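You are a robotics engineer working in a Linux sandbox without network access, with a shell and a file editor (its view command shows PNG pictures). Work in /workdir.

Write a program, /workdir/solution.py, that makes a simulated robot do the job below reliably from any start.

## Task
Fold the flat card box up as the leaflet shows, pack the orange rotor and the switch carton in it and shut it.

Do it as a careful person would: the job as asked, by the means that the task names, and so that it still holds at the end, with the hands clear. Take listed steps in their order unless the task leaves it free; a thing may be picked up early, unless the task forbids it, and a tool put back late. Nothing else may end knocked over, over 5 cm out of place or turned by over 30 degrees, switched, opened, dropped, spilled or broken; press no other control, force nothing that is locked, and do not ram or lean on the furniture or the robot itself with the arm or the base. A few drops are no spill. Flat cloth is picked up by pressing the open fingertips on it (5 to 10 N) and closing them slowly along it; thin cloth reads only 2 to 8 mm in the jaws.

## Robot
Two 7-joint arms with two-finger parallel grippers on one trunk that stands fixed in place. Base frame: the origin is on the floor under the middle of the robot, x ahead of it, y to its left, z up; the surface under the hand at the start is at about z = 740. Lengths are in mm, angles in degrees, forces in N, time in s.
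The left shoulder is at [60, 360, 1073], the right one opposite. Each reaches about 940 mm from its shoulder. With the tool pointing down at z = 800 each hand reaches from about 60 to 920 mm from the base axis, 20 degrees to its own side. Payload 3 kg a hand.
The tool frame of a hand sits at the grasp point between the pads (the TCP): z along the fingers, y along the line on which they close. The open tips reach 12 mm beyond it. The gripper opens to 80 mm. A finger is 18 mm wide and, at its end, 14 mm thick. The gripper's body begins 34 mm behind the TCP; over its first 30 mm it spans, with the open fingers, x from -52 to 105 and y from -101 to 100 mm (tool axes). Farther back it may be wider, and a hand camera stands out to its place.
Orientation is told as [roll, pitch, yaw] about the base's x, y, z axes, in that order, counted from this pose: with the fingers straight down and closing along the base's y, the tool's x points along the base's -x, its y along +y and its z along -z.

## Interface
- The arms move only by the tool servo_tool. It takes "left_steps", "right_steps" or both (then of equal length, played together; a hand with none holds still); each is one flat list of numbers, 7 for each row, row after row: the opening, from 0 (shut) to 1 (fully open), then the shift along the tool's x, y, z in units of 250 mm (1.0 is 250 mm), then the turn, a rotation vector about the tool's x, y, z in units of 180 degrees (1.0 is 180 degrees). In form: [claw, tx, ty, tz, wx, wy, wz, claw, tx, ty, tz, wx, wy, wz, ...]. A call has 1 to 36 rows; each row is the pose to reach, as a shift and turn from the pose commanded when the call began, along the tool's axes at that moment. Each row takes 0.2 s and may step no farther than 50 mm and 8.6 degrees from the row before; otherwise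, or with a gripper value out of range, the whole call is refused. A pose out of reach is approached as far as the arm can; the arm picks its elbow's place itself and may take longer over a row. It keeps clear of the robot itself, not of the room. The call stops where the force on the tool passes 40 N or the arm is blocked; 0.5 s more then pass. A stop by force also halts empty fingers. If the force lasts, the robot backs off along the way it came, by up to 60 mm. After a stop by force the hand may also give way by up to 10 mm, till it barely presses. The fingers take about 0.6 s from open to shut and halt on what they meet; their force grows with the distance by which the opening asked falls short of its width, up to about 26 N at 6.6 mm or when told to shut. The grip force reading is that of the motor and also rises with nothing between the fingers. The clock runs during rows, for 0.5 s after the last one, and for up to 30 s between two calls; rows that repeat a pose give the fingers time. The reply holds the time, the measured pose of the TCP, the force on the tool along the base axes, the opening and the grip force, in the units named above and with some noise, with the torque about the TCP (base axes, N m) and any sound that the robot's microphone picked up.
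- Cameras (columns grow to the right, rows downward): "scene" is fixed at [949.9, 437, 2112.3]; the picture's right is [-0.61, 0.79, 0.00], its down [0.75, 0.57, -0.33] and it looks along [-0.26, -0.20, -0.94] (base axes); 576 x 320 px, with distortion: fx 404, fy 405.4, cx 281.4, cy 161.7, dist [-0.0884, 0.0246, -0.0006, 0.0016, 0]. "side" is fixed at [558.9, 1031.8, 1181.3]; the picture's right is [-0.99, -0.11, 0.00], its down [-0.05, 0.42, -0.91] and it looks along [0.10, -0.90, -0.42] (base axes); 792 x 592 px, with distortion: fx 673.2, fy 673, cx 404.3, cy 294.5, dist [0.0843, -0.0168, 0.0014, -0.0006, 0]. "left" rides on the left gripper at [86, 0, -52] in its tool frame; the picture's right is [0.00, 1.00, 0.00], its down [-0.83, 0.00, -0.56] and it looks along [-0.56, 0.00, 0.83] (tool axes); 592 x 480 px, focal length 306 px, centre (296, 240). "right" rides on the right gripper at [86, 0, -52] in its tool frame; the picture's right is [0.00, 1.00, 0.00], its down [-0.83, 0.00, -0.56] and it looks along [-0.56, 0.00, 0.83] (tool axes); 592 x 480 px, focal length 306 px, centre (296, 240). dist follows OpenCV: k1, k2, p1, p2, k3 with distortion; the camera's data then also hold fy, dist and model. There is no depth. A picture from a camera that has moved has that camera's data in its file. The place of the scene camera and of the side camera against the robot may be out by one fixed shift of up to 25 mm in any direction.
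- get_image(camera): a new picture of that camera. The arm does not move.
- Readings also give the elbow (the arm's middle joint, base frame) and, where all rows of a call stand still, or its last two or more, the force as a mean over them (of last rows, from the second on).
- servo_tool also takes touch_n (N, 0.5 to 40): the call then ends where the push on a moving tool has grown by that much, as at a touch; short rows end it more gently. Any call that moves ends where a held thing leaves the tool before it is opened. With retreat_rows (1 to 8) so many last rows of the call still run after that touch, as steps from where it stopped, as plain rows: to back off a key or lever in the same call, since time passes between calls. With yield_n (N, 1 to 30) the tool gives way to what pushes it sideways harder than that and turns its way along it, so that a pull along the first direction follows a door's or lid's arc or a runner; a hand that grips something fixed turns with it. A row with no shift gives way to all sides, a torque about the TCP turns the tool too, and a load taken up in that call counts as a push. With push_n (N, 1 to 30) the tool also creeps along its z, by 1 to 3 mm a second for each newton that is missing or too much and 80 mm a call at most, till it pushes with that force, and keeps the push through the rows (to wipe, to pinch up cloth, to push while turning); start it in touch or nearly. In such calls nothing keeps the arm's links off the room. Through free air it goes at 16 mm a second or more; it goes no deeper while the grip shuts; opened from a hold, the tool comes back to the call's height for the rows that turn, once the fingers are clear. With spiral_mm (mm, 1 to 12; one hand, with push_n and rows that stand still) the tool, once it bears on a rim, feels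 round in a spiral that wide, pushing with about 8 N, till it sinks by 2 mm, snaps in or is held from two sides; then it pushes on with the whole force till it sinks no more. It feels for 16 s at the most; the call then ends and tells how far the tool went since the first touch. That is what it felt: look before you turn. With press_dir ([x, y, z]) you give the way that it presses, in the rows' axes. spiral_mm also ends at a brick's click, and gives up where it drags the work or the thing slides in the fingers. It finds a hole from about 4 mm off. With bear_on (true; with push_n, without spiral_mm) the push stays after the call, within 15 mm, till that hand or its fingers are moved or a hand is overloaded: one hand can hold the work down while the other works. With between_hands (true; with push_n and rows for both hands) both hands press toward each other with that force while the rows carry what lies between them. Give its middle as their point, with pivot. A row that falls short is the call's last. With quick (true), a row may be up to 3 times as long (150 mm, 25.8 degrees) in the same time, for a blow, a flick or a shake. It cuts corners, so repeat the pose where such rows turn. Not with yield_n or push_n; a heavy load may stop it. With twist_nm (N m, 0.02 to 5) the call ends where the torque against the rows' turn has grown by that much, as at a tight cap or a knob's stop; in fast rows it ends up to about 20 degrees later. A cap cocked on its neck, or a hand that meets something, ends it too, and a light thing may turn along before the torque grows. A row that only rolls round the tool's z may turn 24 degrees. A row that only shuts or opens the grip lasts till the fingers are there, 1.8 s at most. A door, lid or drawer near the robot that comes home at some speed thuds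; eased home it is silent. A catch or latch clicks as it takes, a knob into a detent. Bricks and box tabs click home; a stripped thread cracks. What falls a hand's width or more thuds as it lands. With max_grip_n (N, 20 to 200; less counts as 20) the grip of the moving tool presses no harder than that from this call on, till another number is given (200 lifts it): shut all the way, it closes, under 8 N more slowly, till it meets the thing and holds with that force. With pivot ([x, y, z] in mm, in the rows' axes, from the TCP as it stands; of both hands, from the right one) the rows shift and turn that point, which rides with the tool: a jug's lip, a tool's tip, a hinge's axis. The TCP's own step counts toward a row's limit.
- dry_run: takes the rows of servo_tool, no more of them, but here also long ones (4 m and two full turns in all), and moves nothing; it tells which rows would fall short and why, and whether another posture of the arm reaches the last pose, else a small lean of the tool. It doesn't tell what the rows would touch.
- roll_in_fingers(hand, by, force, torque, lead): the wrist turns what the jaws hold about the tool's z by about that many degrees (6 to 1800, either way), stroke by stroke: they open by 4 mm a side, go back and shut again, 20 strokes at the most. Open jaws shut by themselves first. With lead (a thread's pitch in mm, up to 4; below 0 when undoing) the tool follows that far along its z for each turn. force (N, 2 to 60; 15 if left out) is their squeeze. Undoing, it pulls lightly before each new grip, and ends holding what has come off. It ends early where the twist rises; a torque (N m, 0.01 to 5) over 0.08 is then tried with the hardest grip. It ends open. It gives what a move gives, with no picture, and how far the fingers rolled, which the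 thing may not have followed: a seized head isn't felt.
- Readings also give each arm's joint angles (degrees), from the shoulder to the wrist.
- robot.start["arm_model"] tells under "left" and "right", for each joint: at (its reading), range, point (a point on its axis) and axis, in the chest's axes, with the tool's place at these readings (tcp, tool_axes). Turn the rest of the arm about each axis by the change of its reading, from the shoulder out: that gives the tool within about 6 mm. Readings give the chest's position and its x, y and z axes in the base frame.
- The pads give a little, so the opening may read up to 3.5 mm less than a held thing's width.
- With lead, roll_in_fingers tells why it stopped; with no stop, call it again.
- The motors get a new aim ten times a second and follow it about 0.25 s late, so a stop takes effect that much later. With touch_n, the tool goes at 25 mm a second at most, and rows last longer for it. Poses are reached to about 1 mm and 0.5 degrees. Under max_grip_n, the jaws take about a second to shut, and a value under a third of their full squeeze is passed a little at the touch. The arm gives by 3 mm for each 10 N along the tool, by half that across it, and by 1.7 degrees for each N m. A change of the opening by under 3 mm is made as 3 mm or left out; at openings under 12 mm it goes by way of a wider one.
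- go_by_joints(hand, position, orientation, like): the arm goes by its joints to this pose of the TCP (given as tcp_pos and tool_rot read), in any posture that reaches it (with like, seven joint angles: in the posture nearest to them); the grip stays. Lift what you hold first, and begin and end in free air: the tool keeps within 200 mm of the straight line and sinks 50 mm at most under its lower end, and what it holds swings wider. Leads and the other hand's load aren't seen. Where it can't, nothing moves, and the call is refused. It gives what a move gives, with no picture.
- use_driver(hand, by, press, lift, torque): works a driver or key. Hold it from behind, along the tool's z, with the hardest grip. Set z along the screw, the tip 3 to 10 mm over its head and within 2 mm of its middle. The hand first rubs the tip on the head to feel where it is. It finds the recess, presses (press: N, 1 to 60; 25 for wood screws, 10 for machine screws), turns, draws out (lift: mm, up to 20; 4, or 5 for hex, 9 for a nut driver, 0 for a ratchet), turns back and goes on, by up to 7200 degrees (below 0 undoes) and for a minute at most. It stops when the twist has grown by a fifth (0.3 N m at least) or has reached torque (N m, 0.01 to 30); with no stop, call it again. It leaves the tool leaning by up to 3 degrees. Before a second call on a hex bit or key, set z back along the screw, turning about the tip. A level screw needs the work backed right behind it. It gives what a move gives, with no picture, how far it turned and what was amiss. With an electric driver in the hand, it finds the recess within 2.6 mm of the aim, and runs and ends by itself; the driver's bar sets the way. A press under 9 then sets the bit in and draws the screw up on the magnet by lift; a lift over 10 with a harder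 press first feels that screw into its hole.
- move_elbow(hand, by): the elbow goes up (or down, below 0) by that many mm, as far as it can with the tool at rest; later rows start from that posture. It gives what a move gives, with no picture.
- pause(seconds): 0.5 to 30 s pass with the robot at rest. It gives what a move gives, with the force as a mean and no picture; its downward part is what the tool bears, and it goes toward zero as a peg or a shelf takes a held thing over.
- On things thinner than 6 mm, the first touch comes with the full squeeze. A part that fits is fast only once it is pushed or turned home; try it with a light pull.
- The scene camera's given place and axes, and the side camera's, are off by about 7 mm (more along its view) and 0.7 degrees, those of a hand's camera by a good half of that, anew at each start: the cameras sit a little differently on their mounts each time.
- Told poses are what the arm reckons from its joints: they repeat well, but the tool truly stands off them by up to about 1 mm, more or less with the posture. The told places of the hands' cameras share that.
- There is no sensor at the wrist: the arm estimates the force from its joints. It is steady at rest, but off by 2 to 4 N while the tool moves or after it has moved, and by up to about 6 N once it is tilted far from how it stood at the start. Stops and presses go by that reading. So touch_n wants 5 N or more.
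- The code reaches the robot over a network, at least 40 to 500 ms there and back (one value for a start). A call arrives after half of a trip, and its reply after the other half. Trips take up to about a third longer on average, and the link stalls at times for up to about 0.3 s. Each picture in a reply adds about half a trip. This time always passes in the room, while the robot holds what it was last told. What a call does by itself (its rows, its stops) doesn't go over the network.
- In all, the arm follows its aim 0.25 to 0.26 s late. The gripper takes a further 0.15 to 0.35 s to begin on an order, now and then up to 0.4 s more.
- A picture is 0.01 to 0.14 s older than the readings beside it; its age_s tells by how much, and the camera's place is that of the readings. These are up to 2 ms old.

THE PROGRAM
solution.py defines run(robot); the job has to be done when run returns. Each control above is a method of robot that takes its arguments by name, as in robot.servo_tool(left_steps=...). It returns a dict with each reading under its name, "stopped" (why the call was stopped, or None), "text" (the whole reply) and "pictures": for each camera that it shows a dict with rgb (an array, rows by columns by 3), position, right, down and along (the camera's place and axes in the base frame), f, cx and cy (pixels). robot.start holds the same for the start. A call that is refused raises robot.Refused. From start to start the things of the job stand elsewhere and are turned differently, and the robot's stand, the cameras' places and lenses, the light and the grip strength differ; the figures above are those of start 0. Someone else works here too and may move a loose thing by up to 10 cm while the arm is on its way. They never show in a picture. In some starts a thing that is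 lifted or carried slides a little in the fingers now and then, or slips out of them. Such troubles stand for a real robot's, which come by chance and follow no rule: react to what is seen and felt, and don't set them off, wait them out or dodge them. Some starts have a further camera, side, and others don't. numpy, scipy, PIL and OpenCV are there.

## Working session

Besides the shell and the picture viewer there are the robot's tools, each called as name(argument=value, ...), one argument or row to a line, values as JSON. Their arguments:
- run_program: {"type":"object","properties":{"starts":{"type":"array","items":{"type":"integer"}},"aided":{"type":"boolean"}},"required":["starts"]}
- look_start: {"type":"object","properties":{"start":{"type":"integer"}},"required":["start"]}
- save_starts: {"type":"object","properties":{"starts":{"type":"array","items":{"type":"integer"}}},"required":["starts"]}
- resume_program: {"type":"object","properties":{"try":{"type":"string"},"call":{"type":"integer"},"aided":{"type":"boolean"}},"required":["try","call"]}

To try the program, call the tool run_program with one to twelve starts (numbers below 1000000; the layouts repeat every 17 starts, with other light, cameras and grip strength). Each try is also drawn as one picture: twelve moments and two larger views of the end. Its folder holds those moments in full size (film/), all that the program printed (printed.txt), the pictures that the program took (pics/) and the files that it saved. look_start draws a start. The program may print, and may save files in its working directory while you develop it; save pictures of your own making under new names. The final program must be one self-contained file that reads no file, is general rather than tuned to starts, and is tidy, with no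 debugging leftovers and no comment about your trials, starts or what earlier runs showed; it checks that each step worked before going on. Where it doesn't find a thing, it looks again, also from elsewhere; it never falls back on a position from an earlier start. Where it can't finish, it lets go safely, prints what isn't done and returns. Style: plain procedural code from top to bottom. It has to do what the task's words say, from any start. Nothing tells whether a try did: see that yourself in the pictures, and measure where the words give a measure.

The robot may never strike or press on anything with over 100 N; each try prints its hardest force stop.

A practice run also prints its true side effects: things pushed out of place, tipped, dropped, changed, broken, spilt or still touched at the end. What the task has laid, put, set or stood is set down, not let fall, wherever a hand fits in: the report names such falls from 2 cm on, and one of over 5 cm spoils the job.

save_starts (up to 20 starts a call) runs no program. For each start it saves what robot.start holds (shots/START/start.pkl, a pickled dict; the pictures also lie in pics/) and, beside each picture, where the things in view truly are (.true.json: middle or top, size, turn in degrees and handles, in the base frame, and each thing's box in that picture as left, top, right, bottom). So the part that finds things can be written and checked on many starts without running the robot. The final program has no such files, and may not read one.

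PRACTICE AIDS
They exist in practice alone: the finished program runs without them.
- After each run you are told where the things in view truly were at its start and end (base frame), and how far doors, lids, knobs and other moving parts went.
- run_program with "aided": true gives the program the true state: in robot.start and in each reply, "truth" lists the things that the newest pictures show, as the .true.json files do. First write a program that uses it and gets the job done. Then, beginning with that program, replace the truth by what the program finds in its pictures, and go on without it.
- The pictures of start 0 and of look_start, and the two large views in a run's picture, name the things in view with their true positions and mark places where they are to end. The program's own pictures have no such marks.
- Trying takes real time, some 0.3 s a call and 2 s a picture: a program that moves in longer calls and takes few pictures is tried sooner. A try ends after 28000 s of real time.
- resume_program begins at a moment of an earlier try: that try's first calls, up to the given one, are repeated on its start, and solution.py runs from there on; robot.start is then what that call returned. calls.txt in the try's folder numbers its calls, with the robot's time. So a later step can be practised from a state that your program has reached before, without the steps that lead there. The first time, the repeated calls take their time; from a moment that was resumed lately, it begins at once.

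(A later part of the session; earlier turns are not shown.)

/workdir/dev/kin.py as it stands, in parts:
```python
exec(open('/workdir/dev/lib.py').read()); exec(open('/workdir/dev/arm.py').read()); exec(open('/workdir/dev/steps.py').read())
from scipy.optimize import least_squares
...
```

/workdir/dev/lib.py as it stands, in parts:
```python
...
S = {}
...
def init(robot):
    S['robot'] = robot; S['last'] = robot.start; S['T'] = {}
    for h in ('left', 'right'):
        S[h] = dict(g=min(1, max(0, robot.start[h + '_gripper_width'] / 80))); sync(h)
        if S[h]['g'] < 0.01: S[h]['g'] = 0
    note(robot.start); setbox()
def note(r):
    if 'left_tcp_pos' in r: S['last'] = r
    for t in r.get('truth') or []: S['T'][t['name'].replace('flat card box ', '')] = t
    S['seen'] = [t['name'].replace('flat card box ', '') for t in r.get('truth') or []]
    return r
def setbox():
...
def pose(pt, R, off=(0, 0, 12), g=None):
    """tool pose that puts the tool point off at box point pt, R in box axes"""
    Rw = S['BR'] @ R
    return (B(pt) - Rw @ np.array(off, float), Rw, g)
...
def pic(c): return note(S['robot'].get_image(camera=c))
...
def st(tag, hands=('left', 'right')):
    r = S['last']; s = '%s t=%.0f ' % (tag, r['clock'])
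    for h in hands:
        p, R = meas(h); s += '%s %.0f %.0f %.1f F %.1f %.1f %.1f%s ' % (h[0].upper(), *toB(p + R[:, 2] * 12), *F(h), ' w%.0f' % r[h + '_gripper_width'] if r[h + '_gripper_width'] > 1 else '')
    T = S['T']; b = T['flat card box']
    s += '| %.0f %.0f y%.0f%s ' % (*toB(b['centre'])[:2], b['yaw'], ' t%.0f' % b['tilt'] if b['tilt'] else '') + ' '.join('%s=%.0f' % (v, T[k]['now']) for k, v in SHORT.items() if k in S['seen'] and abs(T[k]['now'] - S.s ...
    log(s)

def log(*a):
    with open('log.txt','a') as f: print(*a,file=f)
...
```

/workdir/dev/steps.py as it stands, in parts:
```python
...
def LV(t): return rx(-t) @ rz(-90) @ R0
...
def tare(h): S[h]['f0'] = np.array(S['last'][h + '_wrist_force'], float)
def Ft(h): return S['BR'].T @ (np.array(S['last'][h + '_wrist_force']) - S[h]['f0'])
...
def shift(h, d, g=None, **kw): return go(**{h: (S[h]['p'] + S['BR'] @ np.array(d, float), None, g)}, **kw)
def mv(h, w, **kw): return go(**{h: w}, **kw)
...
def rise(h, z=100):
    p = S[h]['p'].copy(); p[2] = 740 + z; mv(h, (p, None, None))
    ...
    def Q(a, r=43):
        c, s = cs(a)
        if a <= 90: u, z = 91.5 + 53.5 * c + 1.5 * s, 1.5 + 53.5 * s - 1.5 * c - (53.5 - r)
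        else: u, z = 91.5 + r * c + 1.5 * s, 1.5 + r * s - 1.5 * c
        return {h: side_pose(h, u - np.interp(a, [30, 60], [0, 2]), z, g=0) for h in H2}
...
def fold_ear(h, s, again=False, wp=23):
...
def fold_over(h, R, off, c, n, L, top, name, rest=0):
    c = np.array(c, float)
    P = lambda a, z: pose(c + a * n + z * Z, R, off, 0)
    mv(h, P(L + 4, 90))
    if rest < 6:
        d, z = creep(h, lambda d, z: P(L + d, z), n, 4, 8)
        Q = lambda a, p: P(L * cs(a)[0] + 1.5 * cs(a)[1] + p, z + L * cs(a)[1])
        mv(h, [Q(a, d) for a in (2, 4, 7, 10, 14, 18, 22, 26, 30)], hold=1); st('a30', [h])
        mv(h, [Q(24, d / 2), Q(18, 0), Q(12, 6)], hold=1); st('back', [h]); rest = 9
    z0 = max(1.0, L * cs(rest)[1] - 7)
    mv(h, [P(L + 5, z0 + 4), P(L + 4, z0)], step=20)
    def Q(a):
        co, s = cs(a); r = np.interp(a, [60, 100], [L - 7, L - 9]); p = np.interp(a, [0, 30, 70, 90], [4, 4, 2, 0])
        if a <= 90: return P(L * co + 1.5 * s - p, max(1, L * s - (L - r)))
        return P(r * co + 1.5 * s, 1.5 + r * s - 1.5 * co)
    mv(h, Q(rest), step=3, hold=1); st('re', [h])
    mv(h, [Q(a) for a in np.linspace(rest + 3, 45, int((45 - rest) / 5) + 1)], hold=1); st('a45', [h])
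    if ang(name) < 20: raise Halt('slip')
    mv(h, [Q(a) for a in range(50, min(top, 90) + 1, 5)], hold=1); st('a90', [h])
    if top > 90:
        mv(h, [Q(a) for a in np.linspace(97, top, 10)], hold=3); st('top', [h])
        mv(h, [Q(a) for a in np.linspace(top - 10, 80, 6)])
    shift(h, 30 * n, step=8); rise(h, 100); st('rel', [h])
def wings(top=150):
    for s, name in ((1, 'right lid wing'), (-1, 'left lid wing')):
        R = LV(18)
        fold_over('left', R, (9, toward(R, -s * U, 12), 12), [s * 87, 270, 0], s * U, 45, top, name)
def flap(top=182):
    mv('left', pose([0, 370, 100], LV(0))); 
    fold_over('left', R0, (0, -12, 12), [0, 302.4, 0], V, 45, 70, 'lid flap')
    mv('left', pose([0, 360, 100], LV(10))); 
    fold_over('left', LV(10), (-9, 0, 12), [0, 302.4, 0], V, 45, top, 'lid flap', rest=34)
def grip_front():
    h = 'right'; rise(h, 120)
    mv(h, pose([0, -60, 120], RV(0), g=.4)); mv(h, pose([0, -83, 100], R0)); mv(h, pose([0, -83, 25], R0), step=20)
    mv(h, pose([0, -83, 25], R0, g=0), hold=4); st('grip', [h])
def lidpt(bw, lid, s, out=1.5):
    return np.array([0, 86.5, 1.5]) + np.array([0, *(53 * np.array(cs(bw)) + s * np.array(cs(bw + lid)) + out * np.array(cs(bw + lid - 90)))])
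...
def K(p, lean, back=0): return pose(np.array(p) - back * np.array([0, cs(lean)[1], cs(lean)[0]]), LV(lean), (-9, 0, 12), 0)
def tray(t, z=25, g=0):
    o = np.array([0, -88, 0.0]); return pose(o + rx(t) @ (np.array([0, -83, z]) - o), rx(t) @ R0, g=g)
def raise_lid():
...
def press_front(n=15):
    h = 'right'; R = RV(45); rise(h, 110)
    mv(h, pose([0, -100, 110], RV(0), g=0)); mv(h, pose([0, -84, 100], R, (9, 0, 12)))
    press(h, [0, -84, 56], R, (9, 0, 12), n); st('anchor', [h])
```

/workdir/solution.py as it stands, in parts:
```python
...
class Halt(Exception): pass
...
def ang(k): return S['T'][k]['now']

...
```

View /workdir/start0/pics/000_side.png

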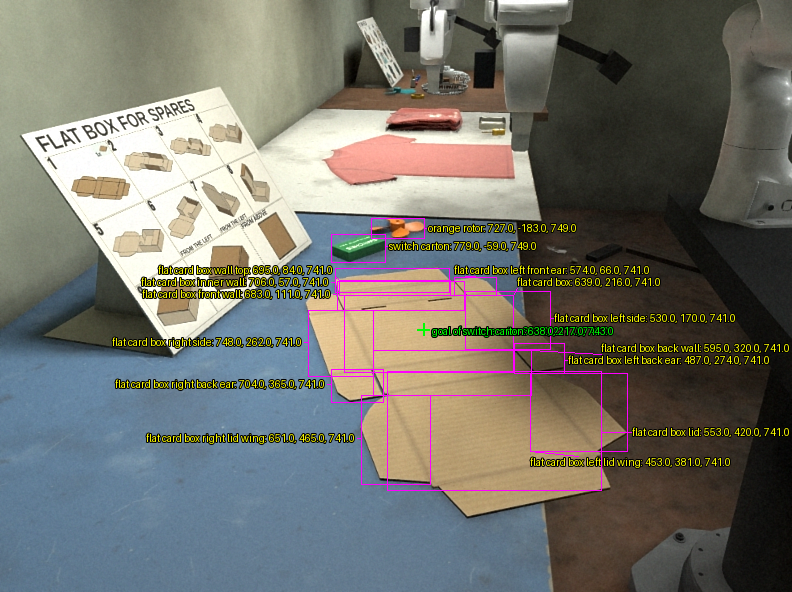

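```bash
cd /workdir; dev/mk <<'E'
def run(robot):
    init(robot); h='left'; L=[h]
    try:
        pic('scene'); setbox(); mv('right', tray(0,g=.4), step=3, hold=3); press_front()
        mv(h, K(lidpt(35,0,120,15), 50))
        mv(h, [K(lidpt(b,l,s),lean) for b,l,s,lean in ((40,5,120,50),(60,10,100,55),(75,10,70,55),(88,15,50,55))], step=10, hold=1); st('up',L)
        for b,l,s,lean in ((90,30,55,50),(90,45,60,45),(90,55,80,40),(90,62,95,35),(90,70,110,30),(89,76,120,25),(88,82,130,20),(88,88,140,15),(90,90,140,10)):
            mv(h, K(lidpt(b,l,s),lean), step=6, hold=2); pic('side'); st('c %d %d'%(b,l),L)
    except Halt as e: log('halt', e); pic('side')
E
```

```text
(no output)
```

resume_program(
  try="041_start1",
  call=305,
  aided=true,
)

```text
start 1: the program ran to its end; ended at 663 s after 27 calls; force stops 1, the hardest at 55 N; side effects: spares front is still touched; spares lid is still touched; spares flap is still touched; picture: runs/042_start1/film.png
truly, at the start (base frame, mm): flat card box middle [599.0, 76.0, 741.0], turned 0.0 degrees; orange rotor middle [602.0, -228.0, 749.0], turned -91.0 degrees; flat card box inside top [599.0, 77.0, 743.0], turned 0.0 degrees; switch carton middle [424.0, -190.0, 749.0], turned -151.0 degrees; flat card box left side middle [481.0, 76.0, 741.0], turned to 0.0 degrees (shut 90.0, open 0.0); flat card box inner wall middle [598.0, -97.0, 741.0], turned to -0.0 degrees (shut 90.0, open 0.0); flat card box left back ear middle [482.0, 189.0, 741.0], turned to 0.0 degrees (shut 90.0, open 0.0); flat card box back wall middle [600.0, 189.0, 741.0], turned to -0.0 degrees (shut 90.0, open 0.0); flat card box wall top middle [599.0, -68.0, 741.0], turned to -0.0 degrees (shut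 90.0, open 0.0); flat card box left front ear middle [481.0, -36.0, 741.0], turned to -0.0 degrees (shut 90.0, open 0.0); flat card box front wall middle [599.0, -38.0, 741.0], turned to -0.0 degrees (shut 90.0, open 0.0); flat card box left lid wing middle [493.0, 301.0, 741.0], turned to 0.0 degrees (shut 90.0, open 0.0); flat card box right side middle [717.0, 75.0, 741.0], turned to 0.0 degrees (shut 90.0, open 0.0); flat card box lid middle [600.0, 297.0, 741.0], turned to 0.0 degrees (shut 90.0, open 0.0); flat card box right back ear middle [718.0, 188.0, 741.0], turned to 0.0 degrees (shut 90.0, open 0.0); flat card box right front ear middle [717.0, -38.0, 741.0], turned to -0.0 degrees (shut 90.0, open 0.0)
truly, at the end (base frame, mm): flat card box middle [544.0, -27.0, 741.0], turned 0.0 degrees; orange rotor middle [602.0, -228.0, 749.0], turned -91.0 degrees; flat card box inside top [544.0, -25.0, 743.0], turned 0.0 degrees; switch carton middle [424.0, -190.0, 749.0], turned -151.0 degrees; flat card box lid middle [544.0, 13.0, 862.0], turned to 33.2 degrees (shut 90.0, open 0.0); flat card box back wall middle [545.0, 59.0, 768.0], turned to 91.0 degrees (shut 90.0, open 0.0); flat card box right back ear middle [608.0, 48.0, 768.0], turned to 104.9 degrees (shut 90.0, open 0.0); flat card box left back ear middle [482.0, 49.0, 768.0], turned to 104.8 degrees (shut 90.0, open 0.0); flat card box wall top middle [544.0, -110.0, 795.0], turned to 88.9 degrees (shut 90.0, open 0.0); flat card box inner wall middle [544.0, -106.0, 768.0], turned to 90.3 degrees (shut 90.0, open 0.0); flat card box left side middle [453.0, -26.0, 768.0], turned to 90.6 degrees (shut 90.0, open 0.0); flat card box right side middle [636.0, -27.0, 768.0], turned to 90.3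 degrees (shut 90.0, open 0.0); flat card box left lid wing middle [452.0, -5.0, 854.0], turned to 75.9 degrees (shut 90.0, open 0.0); flat card box front wall middle [544.0, -113.0, 768.0], turned to 90.4 degrees (shut 90.0, open 0.0); flat card box right lid wing middle [636.0, -6.0, 854.0], turned to 75.8 degrees (shut 90.0, open 0.0); flat card box lid flap middle [544.0, -49.0, 914.0], turned to 98.8 degrees (shut 90.0, open 0.0)
truly, parts that move: flat card box left side turns from 90 (shut) to 0 (open) degrees: 0 at the start, 0 to 90.9 on the way, 90.6 at the end; flat card box inner wall turns from 90 (shut) to 0 (open) degrees: -0 at the start, -0 to 92 on the way, 90.3 at the end; flat card box left back ear turns from 90 (shut) to 0 (open) degrees: 0 at the start, 0 to 168 on the way, 104.8 at the end; flat card box back wall turns from 90 (shut) to 0 (open) degrees: -0 at the start, -2.2 to 91.1 on the way, 91 at the end; flat card box wall top turns from 90 (shut) to 0 (open) degrees: -0 at the start, -0 to 89 on the way, 88.9 at the end; flat card box left front ear turns from 90 (shut) to 0 (open) degrees: -0 at the start, -0 to -0 on the way, -0 at the end; flat card box front wall turns from 90 (shut) to 0 (open) degrees: -0 at the start, -0 to 90.5 on the way, 90.4 at the end; flat card box left lid wing turns from 90 (shut) to 0 (open) degrees: 0 at the start, 0 to 77.6 on the way, 75.9 at the end
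```

```bash
cd /workdir; dev/L; dev/sides 8
```

```text
/workdir/runs/042_start1
anchor t=634 R -1 -78 62.3 F -1.9 -2.8 14.8 | 0 0 y1 Ls=91 Rs=91 LB=92 RB=93 fw=90 wt=88 iw=91 bw=35 flap=94 Lw=78 Rw=78
up t=640 L 1 84 96.9 F -0.5 4.7 2.1 | 0 0 y1 bw=90 lid=9
c 90 30 t=643 L 1 67 96.7 F 0.2 6.6 0.2 | 0 0 y1 lid=28
c 90 45 t=645 L 2 55 94.0 F 0.4 13.9 4.0 | 1 -1 y1 t1 LB=98 RB=98 lid=39
c 90 55 t=648 L 1 28 96.4 F 0 4.1 -0.2 | -1 -96 y1 LB=92 RB=93 wt=89 iw=90 bw=64 lid=21 Lw=76 Rw=76
c 90 62 t=651 L 1 10 96.2 F 0.5 3.1 -1.1 | -1 -97 y1 bw=73
c 90 70 t=654 L 1 -9 89.9 F 0.4 4.5 -0.4 | -1 -97 y1 bw=86 lid=22
c 89 76 t=657 L 1 -20 83.8 F -1.1 5.9 1.4 | -1 -97 y1 bw=90 lid=29
c 88 82 t=660 L 3 -27 82.9 F -2.3 15.7 17.0 | -0 -102 y1 LB=108 RB=108 lid=33 flap=100
 >> stopped in row 3 (left hand): the force on the tool passed its limit at 55 N 
HALT t=662 L 5 -30 83.2 F 1.5 6.5 3.4 R 1 -85 56.3 F 2.1 -6.1 2.4 | 1 -104 y1 LB=106 RB=106 flap=98
halt stopped in row 3 (left hand): the force on the tool passed its limit at 55 N (the readings are from after the stop); the commanded pose is now the measured one
```

View /workdir/dev/m.png

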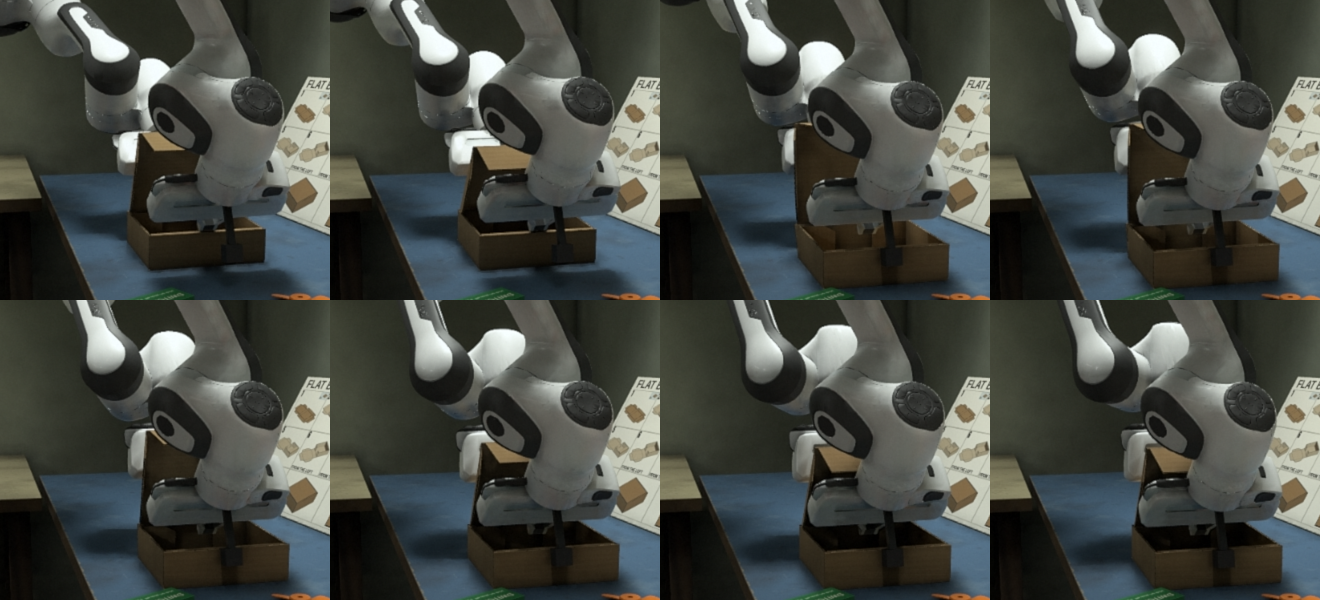

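```bash
cd /workdir; python3 - <<'E'
s=open('dev/steps.py').read()
s=s.replace("""    mv(h, [Q(a) for a in np.linspace(rest + 3, 45, int((45 - rest) / 5) + 1)], hold=1); st('a45', [h])
    if ang(name) < 20: raise Halt('slip')
    mv(h, [Q(a) for a in range(50, min(top, 90) + 1, 5)], hold=1); st('a90', [h])""","""    if rest < 42: mv(h, [Q(a) for a in np.linspace(rest + 3, 45, int((45 - rest) / 5) + 1)], hold=1); st('a45', [h])
    if ang(name) < 20: raise Halt('slip')
    mv(h, [Q(a) for a in range(max(50, rest), min(top, 90) + 1, 5)], hold=1); st('a90', [h])""")
s=s.replace("def wings(top=150):","def wings(top=172, rest=0):").replace("s * U, 45, top, name)","s * U, 45, top, name, rest)")
open('dev/steps.py','w').write(s)
E
sed -n '/^def run/,$p' runs/039_start1/solution.py; cat runs/039_start1/log.txt | cut -c1-150
```

```text
def run(robot):
    init(robot); h='right'; R=[h]
    try:
        S['right']['p'][2]-=6; pic('scene'); setbox(); shift('right',[0,0,0],hold=1)
        flap(); pic('scene'); st('f'); setbox(); grip_front(); pinch_lift(ang('lid flap')); pic('side')
    except Halt as e: log('halt', e); pic('side')
eng d-5 z-0.3 t=470 L -1 360 0.7 F -0.4 14.2 2.2 R -0 187 4.9 F 2.2 -2.5 20.5 w50 | -0 0 y2 Ls=90 Rs=91 LB=82 RB=81 fw=90 wt=89 iw=90 Lw=78 Rw=78
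a30 t=473 L -1 353 23.3 F -1.1 12.5 2.0 | -0 0 y2 flap=31
back t=475 L -0 365 9.3 F 0.7 0.5 -0.5 | -0 0 y2 flap=12
re t=478 L -0 358 2.2 F -0.5 9.1 0.8 | -0 0 y2 
   gap 20 body-block
a45 t=481 L -0 346 25.2 F -2.8 7.0 1.5 | -0 0 y2 flap=48
   gap 6 body-block
a90 t=483 L -0 329 35.4 F 0.5 5.0 2.1 | -0 0 y2 flap=73
rel t=486 L -0 358 88.0 F -0.1 2.2 0.8 | -0 0 y2 flap=36
re t=495 L -1 346 17.4 F 0.1 3.1 0.7 | -0 0 y2 flap=38
a45 t=497 L 0 340 23.4 F 1.2 4.0 -0.6 | -0 0 y2 flap=48
a90 t=500 L -1 313 35.8 F 0.5 6.0 0.8 | -0 0 y2 flap=89
   gap 5 block-block
top t=504 L -0 275 7.0 F -5.6 4.0 19.3 | -0 0 y2 flap=172
rel t=509 L -0 349 88.1 F -0.8 1.9 0.3 | -0 0 y2 flap=94
f t=509 L -0 349 88.1 F -0.8 1.9 0.3 R -0 187 4.9 F 2.8 -2.7 19.9 w50 | -0 0 y2 
grip t=522 R -3 -84 17.6 F 0.2 -0.3 0.1 w9 | -1 -1 y2 LF=90 RF=90 iw=92
pinch t=529 L -0 301 25.7 F 0.6 0.9 1.5 w3 | -0 -1 y2 
lift t=533 L -0 238 160.2 F 0.7 1.6 0.3 w3 | -0 -1 y2 t2 Rs=90 fw=90 lid=26 flap=81
free t=538 L -0 262 142.4 F 0.4 1.3 0.9 w32 | -1 -1 y2 lid=5 flap=91
```

```bash
cd /workdir; cat >> dev/steps.py <<'E'
def shut():
    h = 'left'; L = [h]
    mv(h, K(lidpt(35,0,120,15), 50))
    mv(h, [K(lidpt(b,l,s),lean) for b,l,s,lean in ((40,5,120,50),(60,10,100,55),(75,10,70,55),(88,15,50,55))], step=10, hold=1); st('up',L); tare(h)
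    for b,l,s,lean in ((90,30,55,50),(90,45,60,45),(90,55,80,40),(90,62,95,35),(90,70,110,30),(89,76,120,25),(88,82,130,20),(88,88,140,15),(90,90,140,10)):
        mv(h, K(lidpt(b,l,s),lean), step=6, hold=2); pic('side'); st('c %d %d'%(b,l),L)
        if np.linalg.norm(Ft(h)) > 9: break
E
dev/mk <<'E'
def run(robot):
    init(robot); h='right'; R=[h]
    try:
        S['right']['p'][2]-=6; pic('scene'); setbox(); shift('right',[0,0,0],hold=1)
        wings(172, 78); flap(); pic('scene'); setbox(); press_front()
        mv('left', pose([0,200,110], LV(0), g=.7))
        fold_ear('left', 1, True, 11); fold_ear('left', -1, True, 11); mv('left', pose([0,250,110], LV(0), g=0))
        pic('scene'); setbox(); st('ears'); grip_front(); raise_lid()
        mv('right', tray(0,g=.4), step=3, hold=3); press_front(20); shut()
    except Halt as e: log('halt', e); pic('side')
E
```

```text
(no output)
```

resume_program(
  try="038_start1",
  call=220,
  aided=true,
)

```text
start 1: the program ran to its end; ended at 543 s after 41 calls; force stops 1, the hardest at 40 N; side effects: spares lid is still touched; spares flap is still touched; picture: runs/043_start1/film.png
truly, at the start (base frame, mm): flat card box middle [599.0, 76.0, 741.0], turned 0.0 degrees; orange rotor middle [602.0, -228.0, 749.0], turned -91.0 degrees; flat card box inside top [599.0, 77.0, 743.0], turned 0.0 degrees; switch carton middle [424.0, -190.0, 749.0], turned -151.0 degrees; flat card box left side middle [481.0, 76.0, 741.0], turned to 0.0 degrees (shut 90.0, open 0.0); flat card box inner wall middle [598.0, -97.0, 741.0], turned to -0.0 degrees (shut 90.0, open 0.0); flat card box left back ear middle [482.0, 189.0, 741.0], turned to 0.0 degrees (shut 90.0, open 0.0); flat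 card box back wall middle [600.0, 189.0, 741.0], turned to -0.0 degrees (shut 90.0, open 0.0); flat card box wall top middle [599.0, -68.0, 741.0], turned to -0.0 degrees (shut 90.0, open 0.0); flat card box left front ear middle [481.0, -36.0, 741.0], turned to -0.0 degrees (shut 90.0, open 0.0); flat card box front wall middle [599.0, -38.0, 741.0], turned to -0.0 degrees (shut 90.0, open 0.0); flat card box left lid wing middle [493.0, 301.0, 741.0], turned to 0.0 degrees (shut 90.0, open 0.0); flat card box right side middle [717.0, 75.0, 741.0], turned to 0.0 degrees (shut 90.0, open 0.0); flat card box lid middle [600.0, 297.0, 741.0], turned to 0.0 degrees (shut 90.0, open 0.0); flat card box right back ear middle [718.0, 188.0, 741.0], turned to 0.0 degrees (shut 90.0, open 0.0); flat card box right front ear middle [717.0, -38.0, 741.0], turned to -0.0 degrees (shut 90.0, open 0.0)
truly, at the end (base frame, mm): flat card box middle [539.0, 77.0, 742.0], turned 2.0 degrees; orange rotor middle [602.0, -228.0, 749.0], turned -91.0 degrees; flat card box inside top [539.0, 79.0, 743.0], turned 2.0 degrees; switch carton middle [424.0, -190.0, 749.0], turned -151.0 degrees; flat card box lid flap middle [529.0, 358.0, 745.0], turned to 170.3 degrees (shut 90.0, open 0.0); flat card box lid middle [531.0, 298.0, 741.0], turned to 0.0 degrees (shut 90.0, open 0.0); flat card box back wall middle [535.0, 190.0, 742.0], turned to -0.0 degrees (shut 90.0, open 0.0); flat card box left lid wing middle [445.0, 299.0, 762.0], turned to 91.2 degrees (shut 90.0, open 0.0); flat card box right lid wing middle [618.0, 305.0, 762.0], turned to 90.9 degrees (shut 90.0, open 0.0); flat card box right back ear middle [598.0, 167.0, 767.0], turned to 80.6 degrees (shut 90.0,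 open 0.0); flat card box left back ear middle [474.0, 162.0, 768.0], turned to 81.6 degrees (shut 90.0, open 0.0); flat card box right side middle [630.0, 80.0, 768.0], turned to 91.0 degrees (shut 90.0, open 0.0); flat card box left side middle [448.0, 74.0, 768.0], turned to 90.4 degrees (shut 90.0, open 0.0); flat card box inner wall middle [542.0, -3.0, 769.0], turned to 90.4 degrees (shut 90.0, open 0.0); flat card box wall top middle [542.0, -6.0, 795.0], turned to 88.8 degrees (shut 90.0, open 0.0); flat card box front wall middle [542.0, -10.0, 768.0], turned to 89.5 degrees (shut 90.0, open 0.0)
truly, parts that move: flat card box left side turns from 90 (shut) to 0 (open) degrees: 0 at the start, 0 to 90.4 on the way, 90.4 at the end; flat card box inner wall turns from 90 (shut) to 0 (open) degrees: -0 at the start, -0 to 90.4 on the way, 90.4 at the end; flat card box left back ear turns from 90 (shut) to 0 (open) degrees: 0 at the start, 0 to 81.6 on the way, 81.6 at the end; flat card box back wall turns from 90 (shut) to 0 (open) degrees: -0 at the start, -0 to -0 on the way, -0 at the end; flat card box wall top turns from 90 (shut) to 0 (open) degrees: -0 at the start, -0 to 88.9 on the way, 88.8 at the end; flat card box left front ear turns from 90 (shut) to 0 (open) degrees: -0 at the start, -0 to -0 on the way, -0 at the end; flat card box front wall turns from 90 (shut) to 0 (open) degrees: -0 at the start, -0 to 89.5 on the way, 89.5 at the end; flat card box left lid wing turns from 90 (shut) to 0 (open) degrees: 0 at the start, 0 to 170.4 on the way, 91.2 at the end
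```

```bash
cd /workdir; dev/L | cut -c1-130; dev/sides 4
```

```text
/workdir/runs/043_start1
re t=464 L 108 261 39.4 F 0.5 2.9 0.5 | -0 0 y2 Ls=90 Rs=91 LB=82 RB=81 wt=89 iw=90 Lw=78 Rw=81
a90 t=465 L 102 261 39.7 F 0.4 2.7 0.5 | -0 0 y2 Rw=89
top t=469 L 64 261 12.4 F 0.5 1.9 3.6 | -0 0 y2 fw=90 Rw=169
rel t=474 L 137 260 89.0 F -0.9 2.0 -0.6 | -0 0 y2 Rw=91
re t=483 L -109 261 38.9 F -1.0 2.1 0.9 | -0 0 y2 Lw=82
a90 t=484 L -102 261 39.6 F -0.8 2.8 1.5 | -0 0 y2 Lw=90
 gap 21 head-head
top t=488 L -64 261 11.6 F -1.3 0.8 3.1 | -0 0 y2 Lw=170
rel t=493 L -137 261 88.6 F 1.3 2.6 -0.2 | -0 0 y2 Lw=91
eng d-5 z-0.2 t=509 L -1 359 0.6 F 0.9 16.2 1.3 R -0 186 4.9 F 2.0 -4.1 21.2 w50 | -0 -1 y2 
a30 t=512 L -1 353 23.4 F -1.1 13.5 3.3 | -0 -1 y2 flap=31
back t=514 L -1 364 9.2 F -1.4 2.5 0.3 | -0 -1 y2 flap=12
re t=518 L -1 358 1.0 F -0.8 8.9 0.1 | -0 -1 y2 
 gap 19 body-block
a45 t=520 L -1 345 24.8 F -2.2 5.8 -1.7 | -0 -1 y2 flap=47
 gap 7 body-block
a90 t=522 L -1 330 35.0 F -0.8 5.6 1.4 | -0 -1 y2 flap=71
rel t=526 L -1 360 87.8 F -0.7 0.9 1.0 | -0 -1 y2 flap=35
re t=534 L -1 346 17.0 F 0.1 4.6 0.4 | -0 -1 y2 flap=37
a45 t=536 L -1 340 23.3 F 0.3 2.5 -0.9 | -0 -1 y2 flap=47
a90 t=539 L 0 314 35.3 F 0.0 6.5 1.4 | -0 -1 y2 flap=87
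 gap 6 block-block
 >> stopped in row 11 (left hand): the force on the tool passed its limit at 40 N 
HALT t=542 L -0 276 7.8 F 0.5 2.6 1.1 R -1 186 5.0 F 1.9 -0.1 0.0 w50 | -0 -1 y2 flap=170
halt stopped in row 11 (left hand): the force on the tool passed its limit at 40 N (the readings are from after the stop); the com
```

```bash
cd /workdir; ls runs | tail -2; tail -3 runs/043_start1/calls.txt; sed -i 's/def flap(top=182)/def flap(top=176)/' dev/steps.py; grep -n "def shut" dev/steps.py
dev/mk <<'E'
def run(robot):
    init(robot); h='right'; R=[h]
    try:
        pic('scene'); setbox()
        mv('left', [pose([0,285,35], LV(10)), pose([0,340,60], LV(10)), pose([0,350,100], LV(10))], step=10); st('rel')
        press_front()
        mv('left', pose([0,200,110], LV(0), g=.7))
        fold_ear('left', 1, True, 11); fold_ear('left', -1, True, 11); mv('left', pose([0,250,110], LV(0), g=0))
        pic('scene'); setbox(); st('ears'); grip_front(); raise_lid()
        mv('right', tray(0,g=.4), step=3, hold=3); press_front(20); shut()
    except Halt as e: log('halt', e); pic('side')
E
```

```text
042_start1
043_start1
259 539.1 s servo_tool
260 542.3 s servo_tool
261 542.8 s get_image
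216:def shut():
```

resume_program(
  try="043_start1",
  call=261,
  aided=true,
)

```text
start 1: the program ran to its end; ended at 676 s after 72 calls; force stops 1, the hardest at 40 N; side effects: spares roll is still touched; spares lid is still touched; spares flap is still touched; picture: runs/044_start1/film.png
truly, at the start (base frame, mm): flat card box middle [599.0, 76.0, 741.0], turned 0.0 degrees; orange rotor middle [602.0, -228.0, 749.0], turned -91.0 degrees; flat card box inside top [599.0, 77.0, 743.0], turned 0.0 degrees; switch carton middle [424.0, -190.0, 749.0], turned -151.0 degrees; flat card box left side middle [481.0, 76.0, 741.0], turned to 0.0 degrees (shut 90.0, open 0.0); flat card box inner wall middle [598.0, -97.0, 741.0], turned to -0.0 degrees (shut 90.0, open 0.0); flat card box left back ear middle [482.0, 189.0, 741.0], turned to 0.0 degrees (shut 90.0, open 0.0); flat card box back wall middle [600.0, 189.0, 741.0], turned to -0.0 degrees (shut 90.0, open 0.0); flat card box wall top middle [599.0, -68.0, 741.0], turned to -0.0 degrees (shut 90.0, open 0.0); flat card box left front ear middle [481.0, -36.0, 741.0], turned to -0.0 degrees (shut 90.0, open 0.0); flat card box front wall middle [599.0, -38.0, 741.0], turned to -0.0 degrees (shut 90.0, open 0.0); flat card box left lid wing middle [493.0, 301.0, 741.0], turned to 0.0 degrees (shut 90.0, open 0.0); flat card box right side middle [717.0, 75.0, 741.0], turned to 0.0 degrees (shut 90.0, open 0.0); flat card box lid middle [600.0, 297.0, 741.0], turned to 0.0 degrees (shut 90.0, open 0.0); flat card box right back ear middle [718.0, 188.0, 741.0], turned to 0.0 degrees (shut 90.0, open 0.0); flat card box right front ear middle [717.0, -38.0, 741.0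], turned to -0.0 degrees (shut 90.0, open 0.0)
truly, at the end (base frame, mm): flat card box middle [545.0, 74.0, 742.0], turned 0.0 degrees; orange rotor middle [602.0, -228.0, 749.0], turned -91.0 degrees; flat card box inside top [545.0, 76.0, 743.0], turned 0.0 degrees; switch carton middle [424.0, -190.0, 749.0], turned -151.0 degrees; flat card box wall top middle [545.0, -9.0, 795.0], turned to 89.1 degrees (shut 90.0, open 0.0); flat card box lid middle [545.0, 84.0, 827.0], turned to 65.4 degrees (shut 90.0, open 0.0); flat card box lid flap middle [545.0, 3.0, 838.0], turned to 95.8 degrees (shut 90.0, open 0.0); flat card box front wall middle [545.0, -13.0, 768.0], turned to 90.5 degrees (shut 90.0, open 0.0); flat card box inner wall middle [545.0, -5.0, 768.0], turned to 90.1 degrees (shut 90.0, open 0.0); flat card box right lid wing middle [632.0, 73.0, 809.0], turned to 90.8 degrees (shut 90.0, open 0.0); flat card box left lid wing middle [458.0, 72.0, 809.0], turned to 91.1 degrees (shut 90.0, open 0.0); flat card box back wall middle [545.0, 160.0, 769.0], turned to 91.3 degrees (shut 90.0, open 0.0); flat card box right back ear middle [609.0, 146.0, 768.0], turned to 112.6 degrees (shut 90.0, open 0.0); flat card box left back ear middle [481.0, 145.0, 768.0], turned to 112.7 degrees (shut 90.0, open 0.0); flat card box right side middle [636.0, 74.0, 768.0], turned to 90.6 degrees (shut 90.0, open 0.0); flat card box left side middle [454.0, 73.0, 768.0], turned to 90.8 degrees (shut 90.0, open 0.0)
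truly, parts that move: flat card box left side turns from 90 (shut) to 0 (open) degrees: 0 at the start, 0 to 91.1 on the way, 90.8 at the end; flat card box inner wall turns from 90 (shut) to 0 (open) degrees: -0 at the start, -0 to 91 on the way, 90.1 at the end; flat card box left back ear turns from 90 (shut) to 0 (open) degrees: 0 at the start, 0 to 168.4 on the way, 112.7 at the end; flat card box back wall turns from 90 (shut) to 0 (open) degrees: -0 at the start, -2.2 to 91.3 on the way, 91.3 at the end; flat card box wall top turns from 90 (shut) to 0 (open) degrees: -0 at the start, -0 to 89.7 on the way, 89.1 at the end; flat card box left front ear turns from 90 (shut) to 0 (open) degrees: -0 at the start, -0 to -0 on the way, -0 at the end; flat card box front wall turns from 90 (shut) to 0 (open) degrees: -0 at the start, -0 to 90.5 on the way, 90.5 at the end; flat card box left lid wing turns from 90 (shut) to 0 (open) degrees: 0 at the start, 0 to 170.4 on the way, 91.1 at the end
```

```bash
cd /workdir; dev/L | cut -c1-130; dev/sides 4
```

```text
/workdir/runs/044_start1
rel t=548 L -0 350 99.1 F 0.1 1.9 0.0 R -0 187 5.4 F 2.2 -0.3 0.0 w50 | -0 -0 y2 Ls=90 Rs=91 LB=82 RB=81 fw=90 wt=89 iw=90 flap=95
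anchor t=561 R -0 -77 62.1 F 0.5 -3.2 18.0 | -0 -0 y2 
 in t=569 L 87 61 20.9 F -0.3 2.7 0.4 w56 | 1 -0 y2 RB=136
 pinch t=572 L 87 53 20.5 F -0.7 1.9 0.2 w12 | 1 -0 y2 RB=168
 out t=576 L 81 113 20.6 F -0.4 1.4 -0.5 w46 | -1 1 y3 RB=93
 in t=584 L -87 61 21.0 F 1.4 2.6 -0.2 w55 | -1 1 y3 LB=133
 pinch t=588 L -88 53 20.6 F -2.8 0.2 0.5 w11 | -0 1 y3 LB=168
 out t=592 L -82 113 21.2 F 0.2 1.8 -0.6 w46 | 4 -0 y1 LB=93
ears t=595 L -8 250 110.1 F 0.2 2.9 -0.3 R -1 -77 62.0 F 3.4 -2.5 15.8 | 0 -0 y1 
grip t=607 R -0 -83 24.0 F 1.2 -1.4 -0.2 w9 | -1 0 y1 
tilt t=613 R -0 -89 24.8 F 1.6 -1.2 0.7 w9 | -1 -3 y1 t13 bw=-2
under t=616 L 0 294 31.3 F 0.7 3.4 -1.3 | -1 -3 y1 t13 flap=103
flat t=618 L 0 294 31.2 F 0.4 3.6 -1.8 R 0 -83 24.5 F 0.8 -1.0 -1.2 w9 | 0 -0 y1 bw=8 lid=7 flap=95
p1 t=621 L 1 234 131.6 F 0.4 4.2 -2.1 | -1 1 y1 t1 bw=33 lid=14
p2 45 30 t=624 L 1 168 167.1 F -1.7 4.5 -2.7 | -1 1 y1 t1 fw=90 wt=90 bw=57 lid=12
p2 60 30 t=627 L 1 120 149.4 F -1.1 4.3 -1.3 | -1 0 y1 t1 bw=72 lid=10
p2 75 25 t=630 L 1 96 114.5 F -1.1 4.3 -0.9 | -1 0 y1 bw=84 lid=8
p2 90 15 t=633 L 1 85 81.1 F -2.0 4.9 0.2 | 0 -1 y1 bw=91 lid=11
rest t=638 L 1 326 93.0 F -0.6 1.9 -1.9 | -1 1 y1 bw=36 lid=-0
anchor t=655 R -1 -77 62.4 F -4.6 -1.9 20.7 | -1 1 y1 wt=88
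up t=662 L 0 84 96.5 F -1.2 4.9 -0.3 | 0 -0 y1 bw=90 lid=9
c 90 30 t=664 L 1 67 96.4 F 0 6.8 -0.3 | 0 -0 y1 lid=28
c 90 45 t=666 L 0 53 92.2 F -1.7 9.5 -1.4 | 0 -0 y1 t1 lid=43
c 90 55 t=670 L 0 29 96.5 F -0.5 5.6 0.2 | 0 -0 y1 lid=55
c 90 62 t=672 L 0 11 96.3 F 1.8 3.9 0.1 | 0 -0 y1 lid=62
c 90 70 t=675 L 2 -1 92.9 F -2.3 19.8 10.8 | 2 -3 y0 LB=113 RB=113 lid=65
```

```bash
cd /workdir; tail -1 runs/044_start1/calls.txt
dev/mk <<'E'
def run(robot):
    init(robot); h='left'; L=[h]
    try:
        pic('scene'); setbox()
        mv(h, K(lidpt(90,55,85),38), step=6, hold=2); st('back',L)
        shift('right',[0,-30,8], step=8); shift('right',[0,-120,40]); pic('scene'); st('free'); setbox(); tare(h)
        for b,l,s,lean in ((90,62,95,35),(90,68,110,30),(90,72,120,25),(90,75,125,25),(90,78,130,20),(90,82,135,20),(90,86,140,15),(90,90,140,15),(90,92,140,15)):
            mv(h, K(lidpt(b,l,s),lean), step=4, hold=2); pic('side'); st('c %d %d'%(b,l),L)
            if np.linalg.norm(Ft(h)) > 14: break
        rise(h,130); note(robot.pause(seconds=5)); pic('side'); st('end')
    except Halt as e: log('halt', e); pic('side')
E
```

```text
333 675.6 s get_image
```

resume_program(
  try="044_start1",
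  call=333,
  aided=true,
)

```text
start 1: the program ran to its end; ended at 712 s after 20 calls; force stops 0; side effects: spares lid is still touched; picture: runs/045_start1/film.png
truly, at the start (base frame, mm): flat card box middle [599.0, 76.0, 741.0], turned 0.0 degrees; orange rotor middle [602.0, -228.0, 749.0], turned -91.0 degrees; flat card box inside top [599.0, 77.0, 743.0], turned 0.0 degrees; switch carton middle [424.0, -190.0, 749.0], turned -151.0 degrees; flat card box left side middle [481.0, 76.0, 741.0], turned to 0.0 degrees (shut 90.0, open 0.0); flat card box inner wall middle [598.0, -97.0, 741.0], turned to -0.0 degrees (shut 90.0, open 0.0); flat card box left back ear middle [482.0, 189.0, 741.0], turned to 0.0 degrees (shut 90.0, open 0.0); flat card box back wall middle [600.0, 189.0, 741.0], turned to -0.0 degrees (shut 90.0, open 0.0); flat card box wall top middle [599.0, -68.0, 741.0], turned to -0.0 degrees (shut 90.0, open 0.0); flat card box left front ear middle [481.0, -36.0, 741.0], turned to -0.0 degrees (shut 90.0, open 0.0); flat card box front wall middle [599.0, -38.0, 741.0], turned to -0.0 degrees (shut 90.0, open 0.0); flat card box left lid wing middle [493.0, 301.0, 741.0], turned to 0.0 degrees (shut 90.0, open 0.0); flat card box right side middle [717.0, 75.0, 741.0], turned to 0.0 degrees (shut 90.0, open 0.0); flat card box lid middle [600.0, 297.0, 741.0], turned to 0.0 degrees (shut 90.0, open 0.0); flat card box right back ear middle [718.0, 188.0, 741.0], turned to 0.0 degrees (shut 90.0, open 0.0); flat card box right front ear middle [717.0, -38.0, 741.0], turned to -0.0 degrees (shut 90.0, open 0.0)
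truly, at the end (base frame, mm): flat card box middle [540.0, -67.0, 742.0], turned -1.0 degrees; orange rotor middle [602.0, -228.0, 749.0], turned -91.0 degrees; switch carton middle [423.0, -193.0, 749.0], turned -152.0 degrees; flat card box lid middle [542.0, -4.0, 861.0], turned to 51.5 degrees (shut 90.0, open 0.0); flat card box wall top middle [538.0, -150.0, 795.0], turned to 89.2 degrees (shut 90.0, open 0.0); flat card box front wall middle [538.0, -153.0, 768.0], turned to 89.5 degrees (shut 90.0, open 0.0); flat card box inner wall middle [538.0, -146.0, 768.0], turned to 90.0 degrees (shut 90.0, open 0.0); flat card box lid flap middle [540.0, -64.0, 918.0], turned to 94.5 degrees (shut 90.0, open 0.0); flat card box left lid wing middle [455.0, -21.0, 853.0], turned to 91.1 degrees (shut 90.0, open 0.0); flat card box right lid wing middle [628.0, -25.0, 853.0], turned to 90.8 degrees (shut 90.0, open 0.0); flat card box back wall middle [542.0, 29.0, 767.0], turned to 69.6 degrees (shut 90.0, open 0.0); flat card box left back ear middle [480.0, 17.0, 768.0], turned to 91.5 degrees (shut 90.0, open 0.0); flat card box right back ear middle [604.0, 15.0, 768.0], turned to 91.3 degrees (shut 90.0, open 0.0); flat card box right side middle [631.0, -68.0, 768.0], turned to 90.6 degrees (shut 90.0, open 0.0); flat card box left side middle [449.0, -65.0, 768.0], turned to 90.8 degrees (shut 90.0, open 0.0); leaflet middle [882.0, 253.0, 873.0], turned -81.0 degrees
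truly, parts that move: flat card box left side turns from 90 (shut) to 0 (open) degrees: 0 at the start, 0 to 91.1 on the way, 90.8 at the end; flat card box inner wall turns from 90 (shut) to 0 (open) degrees: -0 at the start, -0 to 91 on the way, 90 at the end; flat card box left back ear turns from 90 (shut) to 0 (open) degrees: 0 at the start, 0 to 168.4 on the way, 91.5 at the end; flat card box back wall turns from 90 (shut) to 0 (open) degrees: -0 at the start, -2.2 to 91.3 on the way, 69.6 at the end; flat card box wall top turns from 90 (shut) to 0 (open) degrees: -0 at the start, -0 to 89.7 on the way, 89.2 at the end; flat card box left front ear turns from 90 (shut) to 0 (open) degrees: -0 at the start, -0 to -0 on the way, -0 at the end; flat card box front wall turns from 90 (shut) to 0 (open) degrees: -0 at the start, -0 to 90.5 on the way, 89.5 at the end; flat card box left lid wing turns from 90 (shut) to 0 (open) degrees: 0 at the start, 0 to 91.2 on the way, 91.1 at the end
```

```bash
cd /workdir; dev/L | cut -c1-130; dev/sides 4
```

```text
/workdir/runs/045_start1
back t=679 L -2 17 95.5 F 0.3 2.8 0.7 | 0 0 y0 Ls=91 Rs=91 LB=93 RB=93 fw=90 wt=89 bw=88 lid=64 flap=95 Lw=91 Rw=91
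free t=683 L -2 17 95.3 F -0.6 3.2 1.9 R -2 -223 103.3 F 2.0 -1.5 0.9 | -1 -20 y-1 LB=92 RB=91 fw=90 iw=90 bw=84 lid=61
c 90 62 t=687 L -2 3 91.4 F -1.6 3.1 -0.5 | -1 -25 y-1 bw=90 lid=59
c 90 68 t=690 L -1 -15 89.4 F -0.6 2.9 0.8 | -1 -42 y-1 lid=61
c 90 72 t=693 L -2 -26 86.0 F 0.7 1.9 2.0 | -1 -52 y-1 lid=64
c 90 75 t=696 L -2 -34 81.6 F 0.4 3.3 1.0 | -1 -58 y-1 lid=68
c 90 78 t=699 L -2 -40 75.9 F 1.0 3.6 1.6 | -2 -62 y-1 lid=73
c 90 82 t=702 L -1 -46 75.2 F -1.9 7.8 18.4 | -0 -68 y-1 
end t=711 L -2 -46 115.7 F 0.3 3.0 0.7 R 2 -203 103.1 F 2.3 -2.6 0.6 | -2 -121 y-1 bw=70 lid=52
```

View /workdir/dev/m.png

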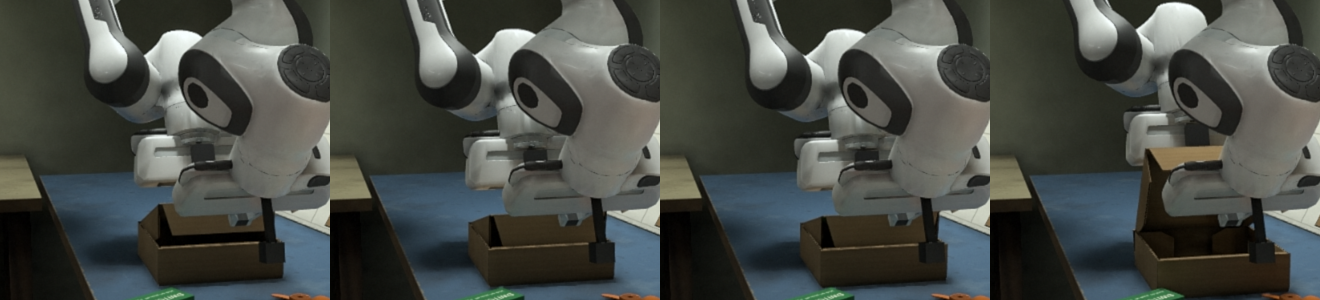

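```bash
cd /workdir; tail -6 runs/044_start1/calls.txt
dev/mk <<'E'
def run(robot):
    init(robot); h='left'; L=[h]
    try:
        pic('scene'); setbox()
        shift('right',[0,0,4], step=2, hold=2); shift('right',[0,-30,0], step=8); shift('right',[0,-120,40]); pic('scene'); st('free'); setbox(); tare(h)
        for b,l,s,lean in ((86,68,95,35),(83,74,95,35),(83,79,95,35),(83,83,95,30),(84,86,95,30),(86,88,95,25),(88,89,95,25),(90,90,95,20),(90,92,95,20)):
            mv(h, K(lidpt(b,l,s),lean), step=3, hold=2); pic('side'); st('c %d %d'%(b,l),L)
            if np.linalg.norm(Ft(h)) > 14: break
        pic('right')
    except Halt as e: log('halt', e); pic('side')
E
```

```text
328 669.5 s servo_tool
329 669.9 s get_image
330 672.4 s servo_tool
331 672.8 s get_image
332 675.2 s servo_tool
333 675.6 s get_image
```

resume_program(
  try="044_start1",
  call=331,
  aided=true,
)

```text
start 1: the program ran to its end; ended at 696 s after 16 calls; force stops 0; side effects: spares lid is still touched; picture: runs/046_start1/film.png
truly, at the start (base frame, mm): flat card box middle [599.0, 76.0, 741.0], turned 0.0 degrees; orange rotor middle [602.0, -228.0, 749.0], turned -91.0 degrees; flat card box inside top [599.0, 77.0, 743.0], turned 0.0 degrees; switch carton middle [424.0, -190.0, 749.0], turned -151.0 degrees; flat card box left side middle [481.0, 76.0, 741.0], turned to 0.0 degrees (shut 90.0, open 0.0); flat card box inner wall middle [598.0, -97.0, 741.0], turned to -0.0 degrees (shut 90.0, open 0.0); flat card box left back ear middle [482.0, 189.0, 741.0], turned to 0.0 degrees (shut 90.0, open 0.0); flat card box back wall middle [600.0, 189.0, 741.0], turned to -0.0 degrees (shut 90.0, open 0.0); flat card box wall top middle [599.0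, -68.0, 741.0], turned to -0.0 degrees (shut 90.0, open 0.0); flat card box left front ear middle [481.0, -36.0, 741.0], turned to -0.0 degrees (shut 90.0, open 0.0); flat card box front wall middle [599.0, -38.0, 741.0], turned to -0.0 degrees (shut 90.0, open 0.0); flat card box left lid wing middle [493.0, 301.0, 741.0], turned to 0.0 degrees (shut 90.0, open 0.0); flat card box right side middle [717.0, 75.0, 741.0], turned to 0.0 degrees (shut 90.0, open 0.0); flat card box lid middle [600.0, 297.0, 741.0], turned to 0.0 degrees (shut 90.0, open 0.0); flat card box right back ear middle [718.0, 188.0, 741.0], turned to 0.0 degrees (shut 90.0, open 0.0); flat card box right front ear middle [717.0, -38.0, 741.0], turned to -0.0 degrees (shut 90.0, open 0.0)
truly, at the end (base frame, mm): flat card box middle [542.0, 24.0, 741.0], turned 0.0 degrees; orange rotor middle [602.0, -228.0, 749.0], turned -91.0 degrees; switch carton middle [424.0, -190.0, 749.0], turned -151.0 degrees; flat card box lid middle [542.0, 31.0, 816.0], turned to 73.8 degrees (shut 90.0, open 0.0); flat card box back wall middle [542.0, 110.0, 768.0], turned to 90.6 degrees (shut 90.0, open 0.0); flat card box right back ear middle [603.0, 106.0, 768.0], turned to 92.5 degrees (shut 90.0, open 0.0); flat card box left back ear middle [480.0, 105.0, 767.0], turned to 92.5 degrees (shut 90.0, open 0.0); flat card box right lid wing middle [629.0, 23.0, 798.0], turned to 90.8 degrees (shut 90.0, open 0.0); flat card box left lid wing middle [455.0, 22.0, 798.0], turned to 91.1 degrees (shut 90.0, open 0.0); flat card box lid flap middle [542.0, -51.0, 817.0], turned to 95.3 degrees (shut 90.0, open 0.0); flat card box wall top middle [542.0, -60.0, 795.0], turned to 89.1 degrees (shut 90.0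, open 0.0); flat card box right side middle [633.0, 24.0, 768.0], turned to 90.9 degrees (shut 90.0, open 0.0); flat card box left side middle [451.0, 23.0, 768.0], turned to 91.0 degrees (shut 90.0, open 0.0); flat card box front wall middle [542.0, -63.0, 768.0], turned to 89.5 degrees (shut 90.0, open 0.0); leaflet middle [882.0, 253.0, 873.0], turned -81.0 degrees
truly, parts that move: flat card box left side turns from 90 (shut) to 0 (open) degrees: 0 at the start, 0 to 91.1 on the way, 91 at the end; flat card box inner wall turns from 90 (shut) to 0 (open) degrees: -0 at the start, -0 to 91 on the way, 90.2 at the end; flat card box left back ear turns from 90 (shut) to 0 (open) degrees: 0 at the start, 0 to 168.4 on the way, 92.5 at the end; flat card box back wall turns from 90 (shut) to 0 (open) degrees: -0 at the start, -2.2 to 90.6 on the way, 90.6 at the end; flat card box wall top turns from 90 (shut) to 0 (open) degrees: -0 at the start, -0 to 89.7 on the way, 89.1 at the end; flat card box left front ear turns from 90 (shut) to 0 (open) degrees: -0 at the start, -0 to -0 on the way, -0 at the end; flat card box front wall turns from 90 (shut) to 0 (open) degrees: -0 at the start, -0 to 90.5 on the way, 89.5 at the end; flat card box left lid wing turns from 90 (shut) to 0 (open) degrees: 0 at the start, 0 to 91.2 on the way, 91.1 at the end
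```

```bash
cd /workdir; dev/L | cut -c1-130; dev/sides 4
```

```text
/workdir/runs/046_start1
free t=680 L -0 11 95.7 F 0.6 3.5 0.0 R -1 -226 99.8 F 1.9 -1.8 1.1 | -1 -32 y0 Ls=91 Rs=91 LB=93 RB=92 fw=90 wt=89 iw=90 bw=85 li
c 86 68 t=684 L -0 13 91.5 F 0.0 3.1 2.8 | -1 -21 y0 bw=90 lid=56
c 83 74 t=686 L 0 14 87.1 F -1.5 3.6 2.3 | -1 -21 y0 bw=89 lid=61
c 83 79 t=689 L 0 10 79.5 F -0.4 1.8 2.1 | -1 -21 y0 lid=69
c 83 83 t=692 L 0 9 74.3 F -0.6 1.9 4.4 | -1 -21 y0 lid=75
c 84 86 t=694 L 0 8 74.1 F -3.8 8.7 19.2 | -1 -21 y0 bw=91 lid=74
```

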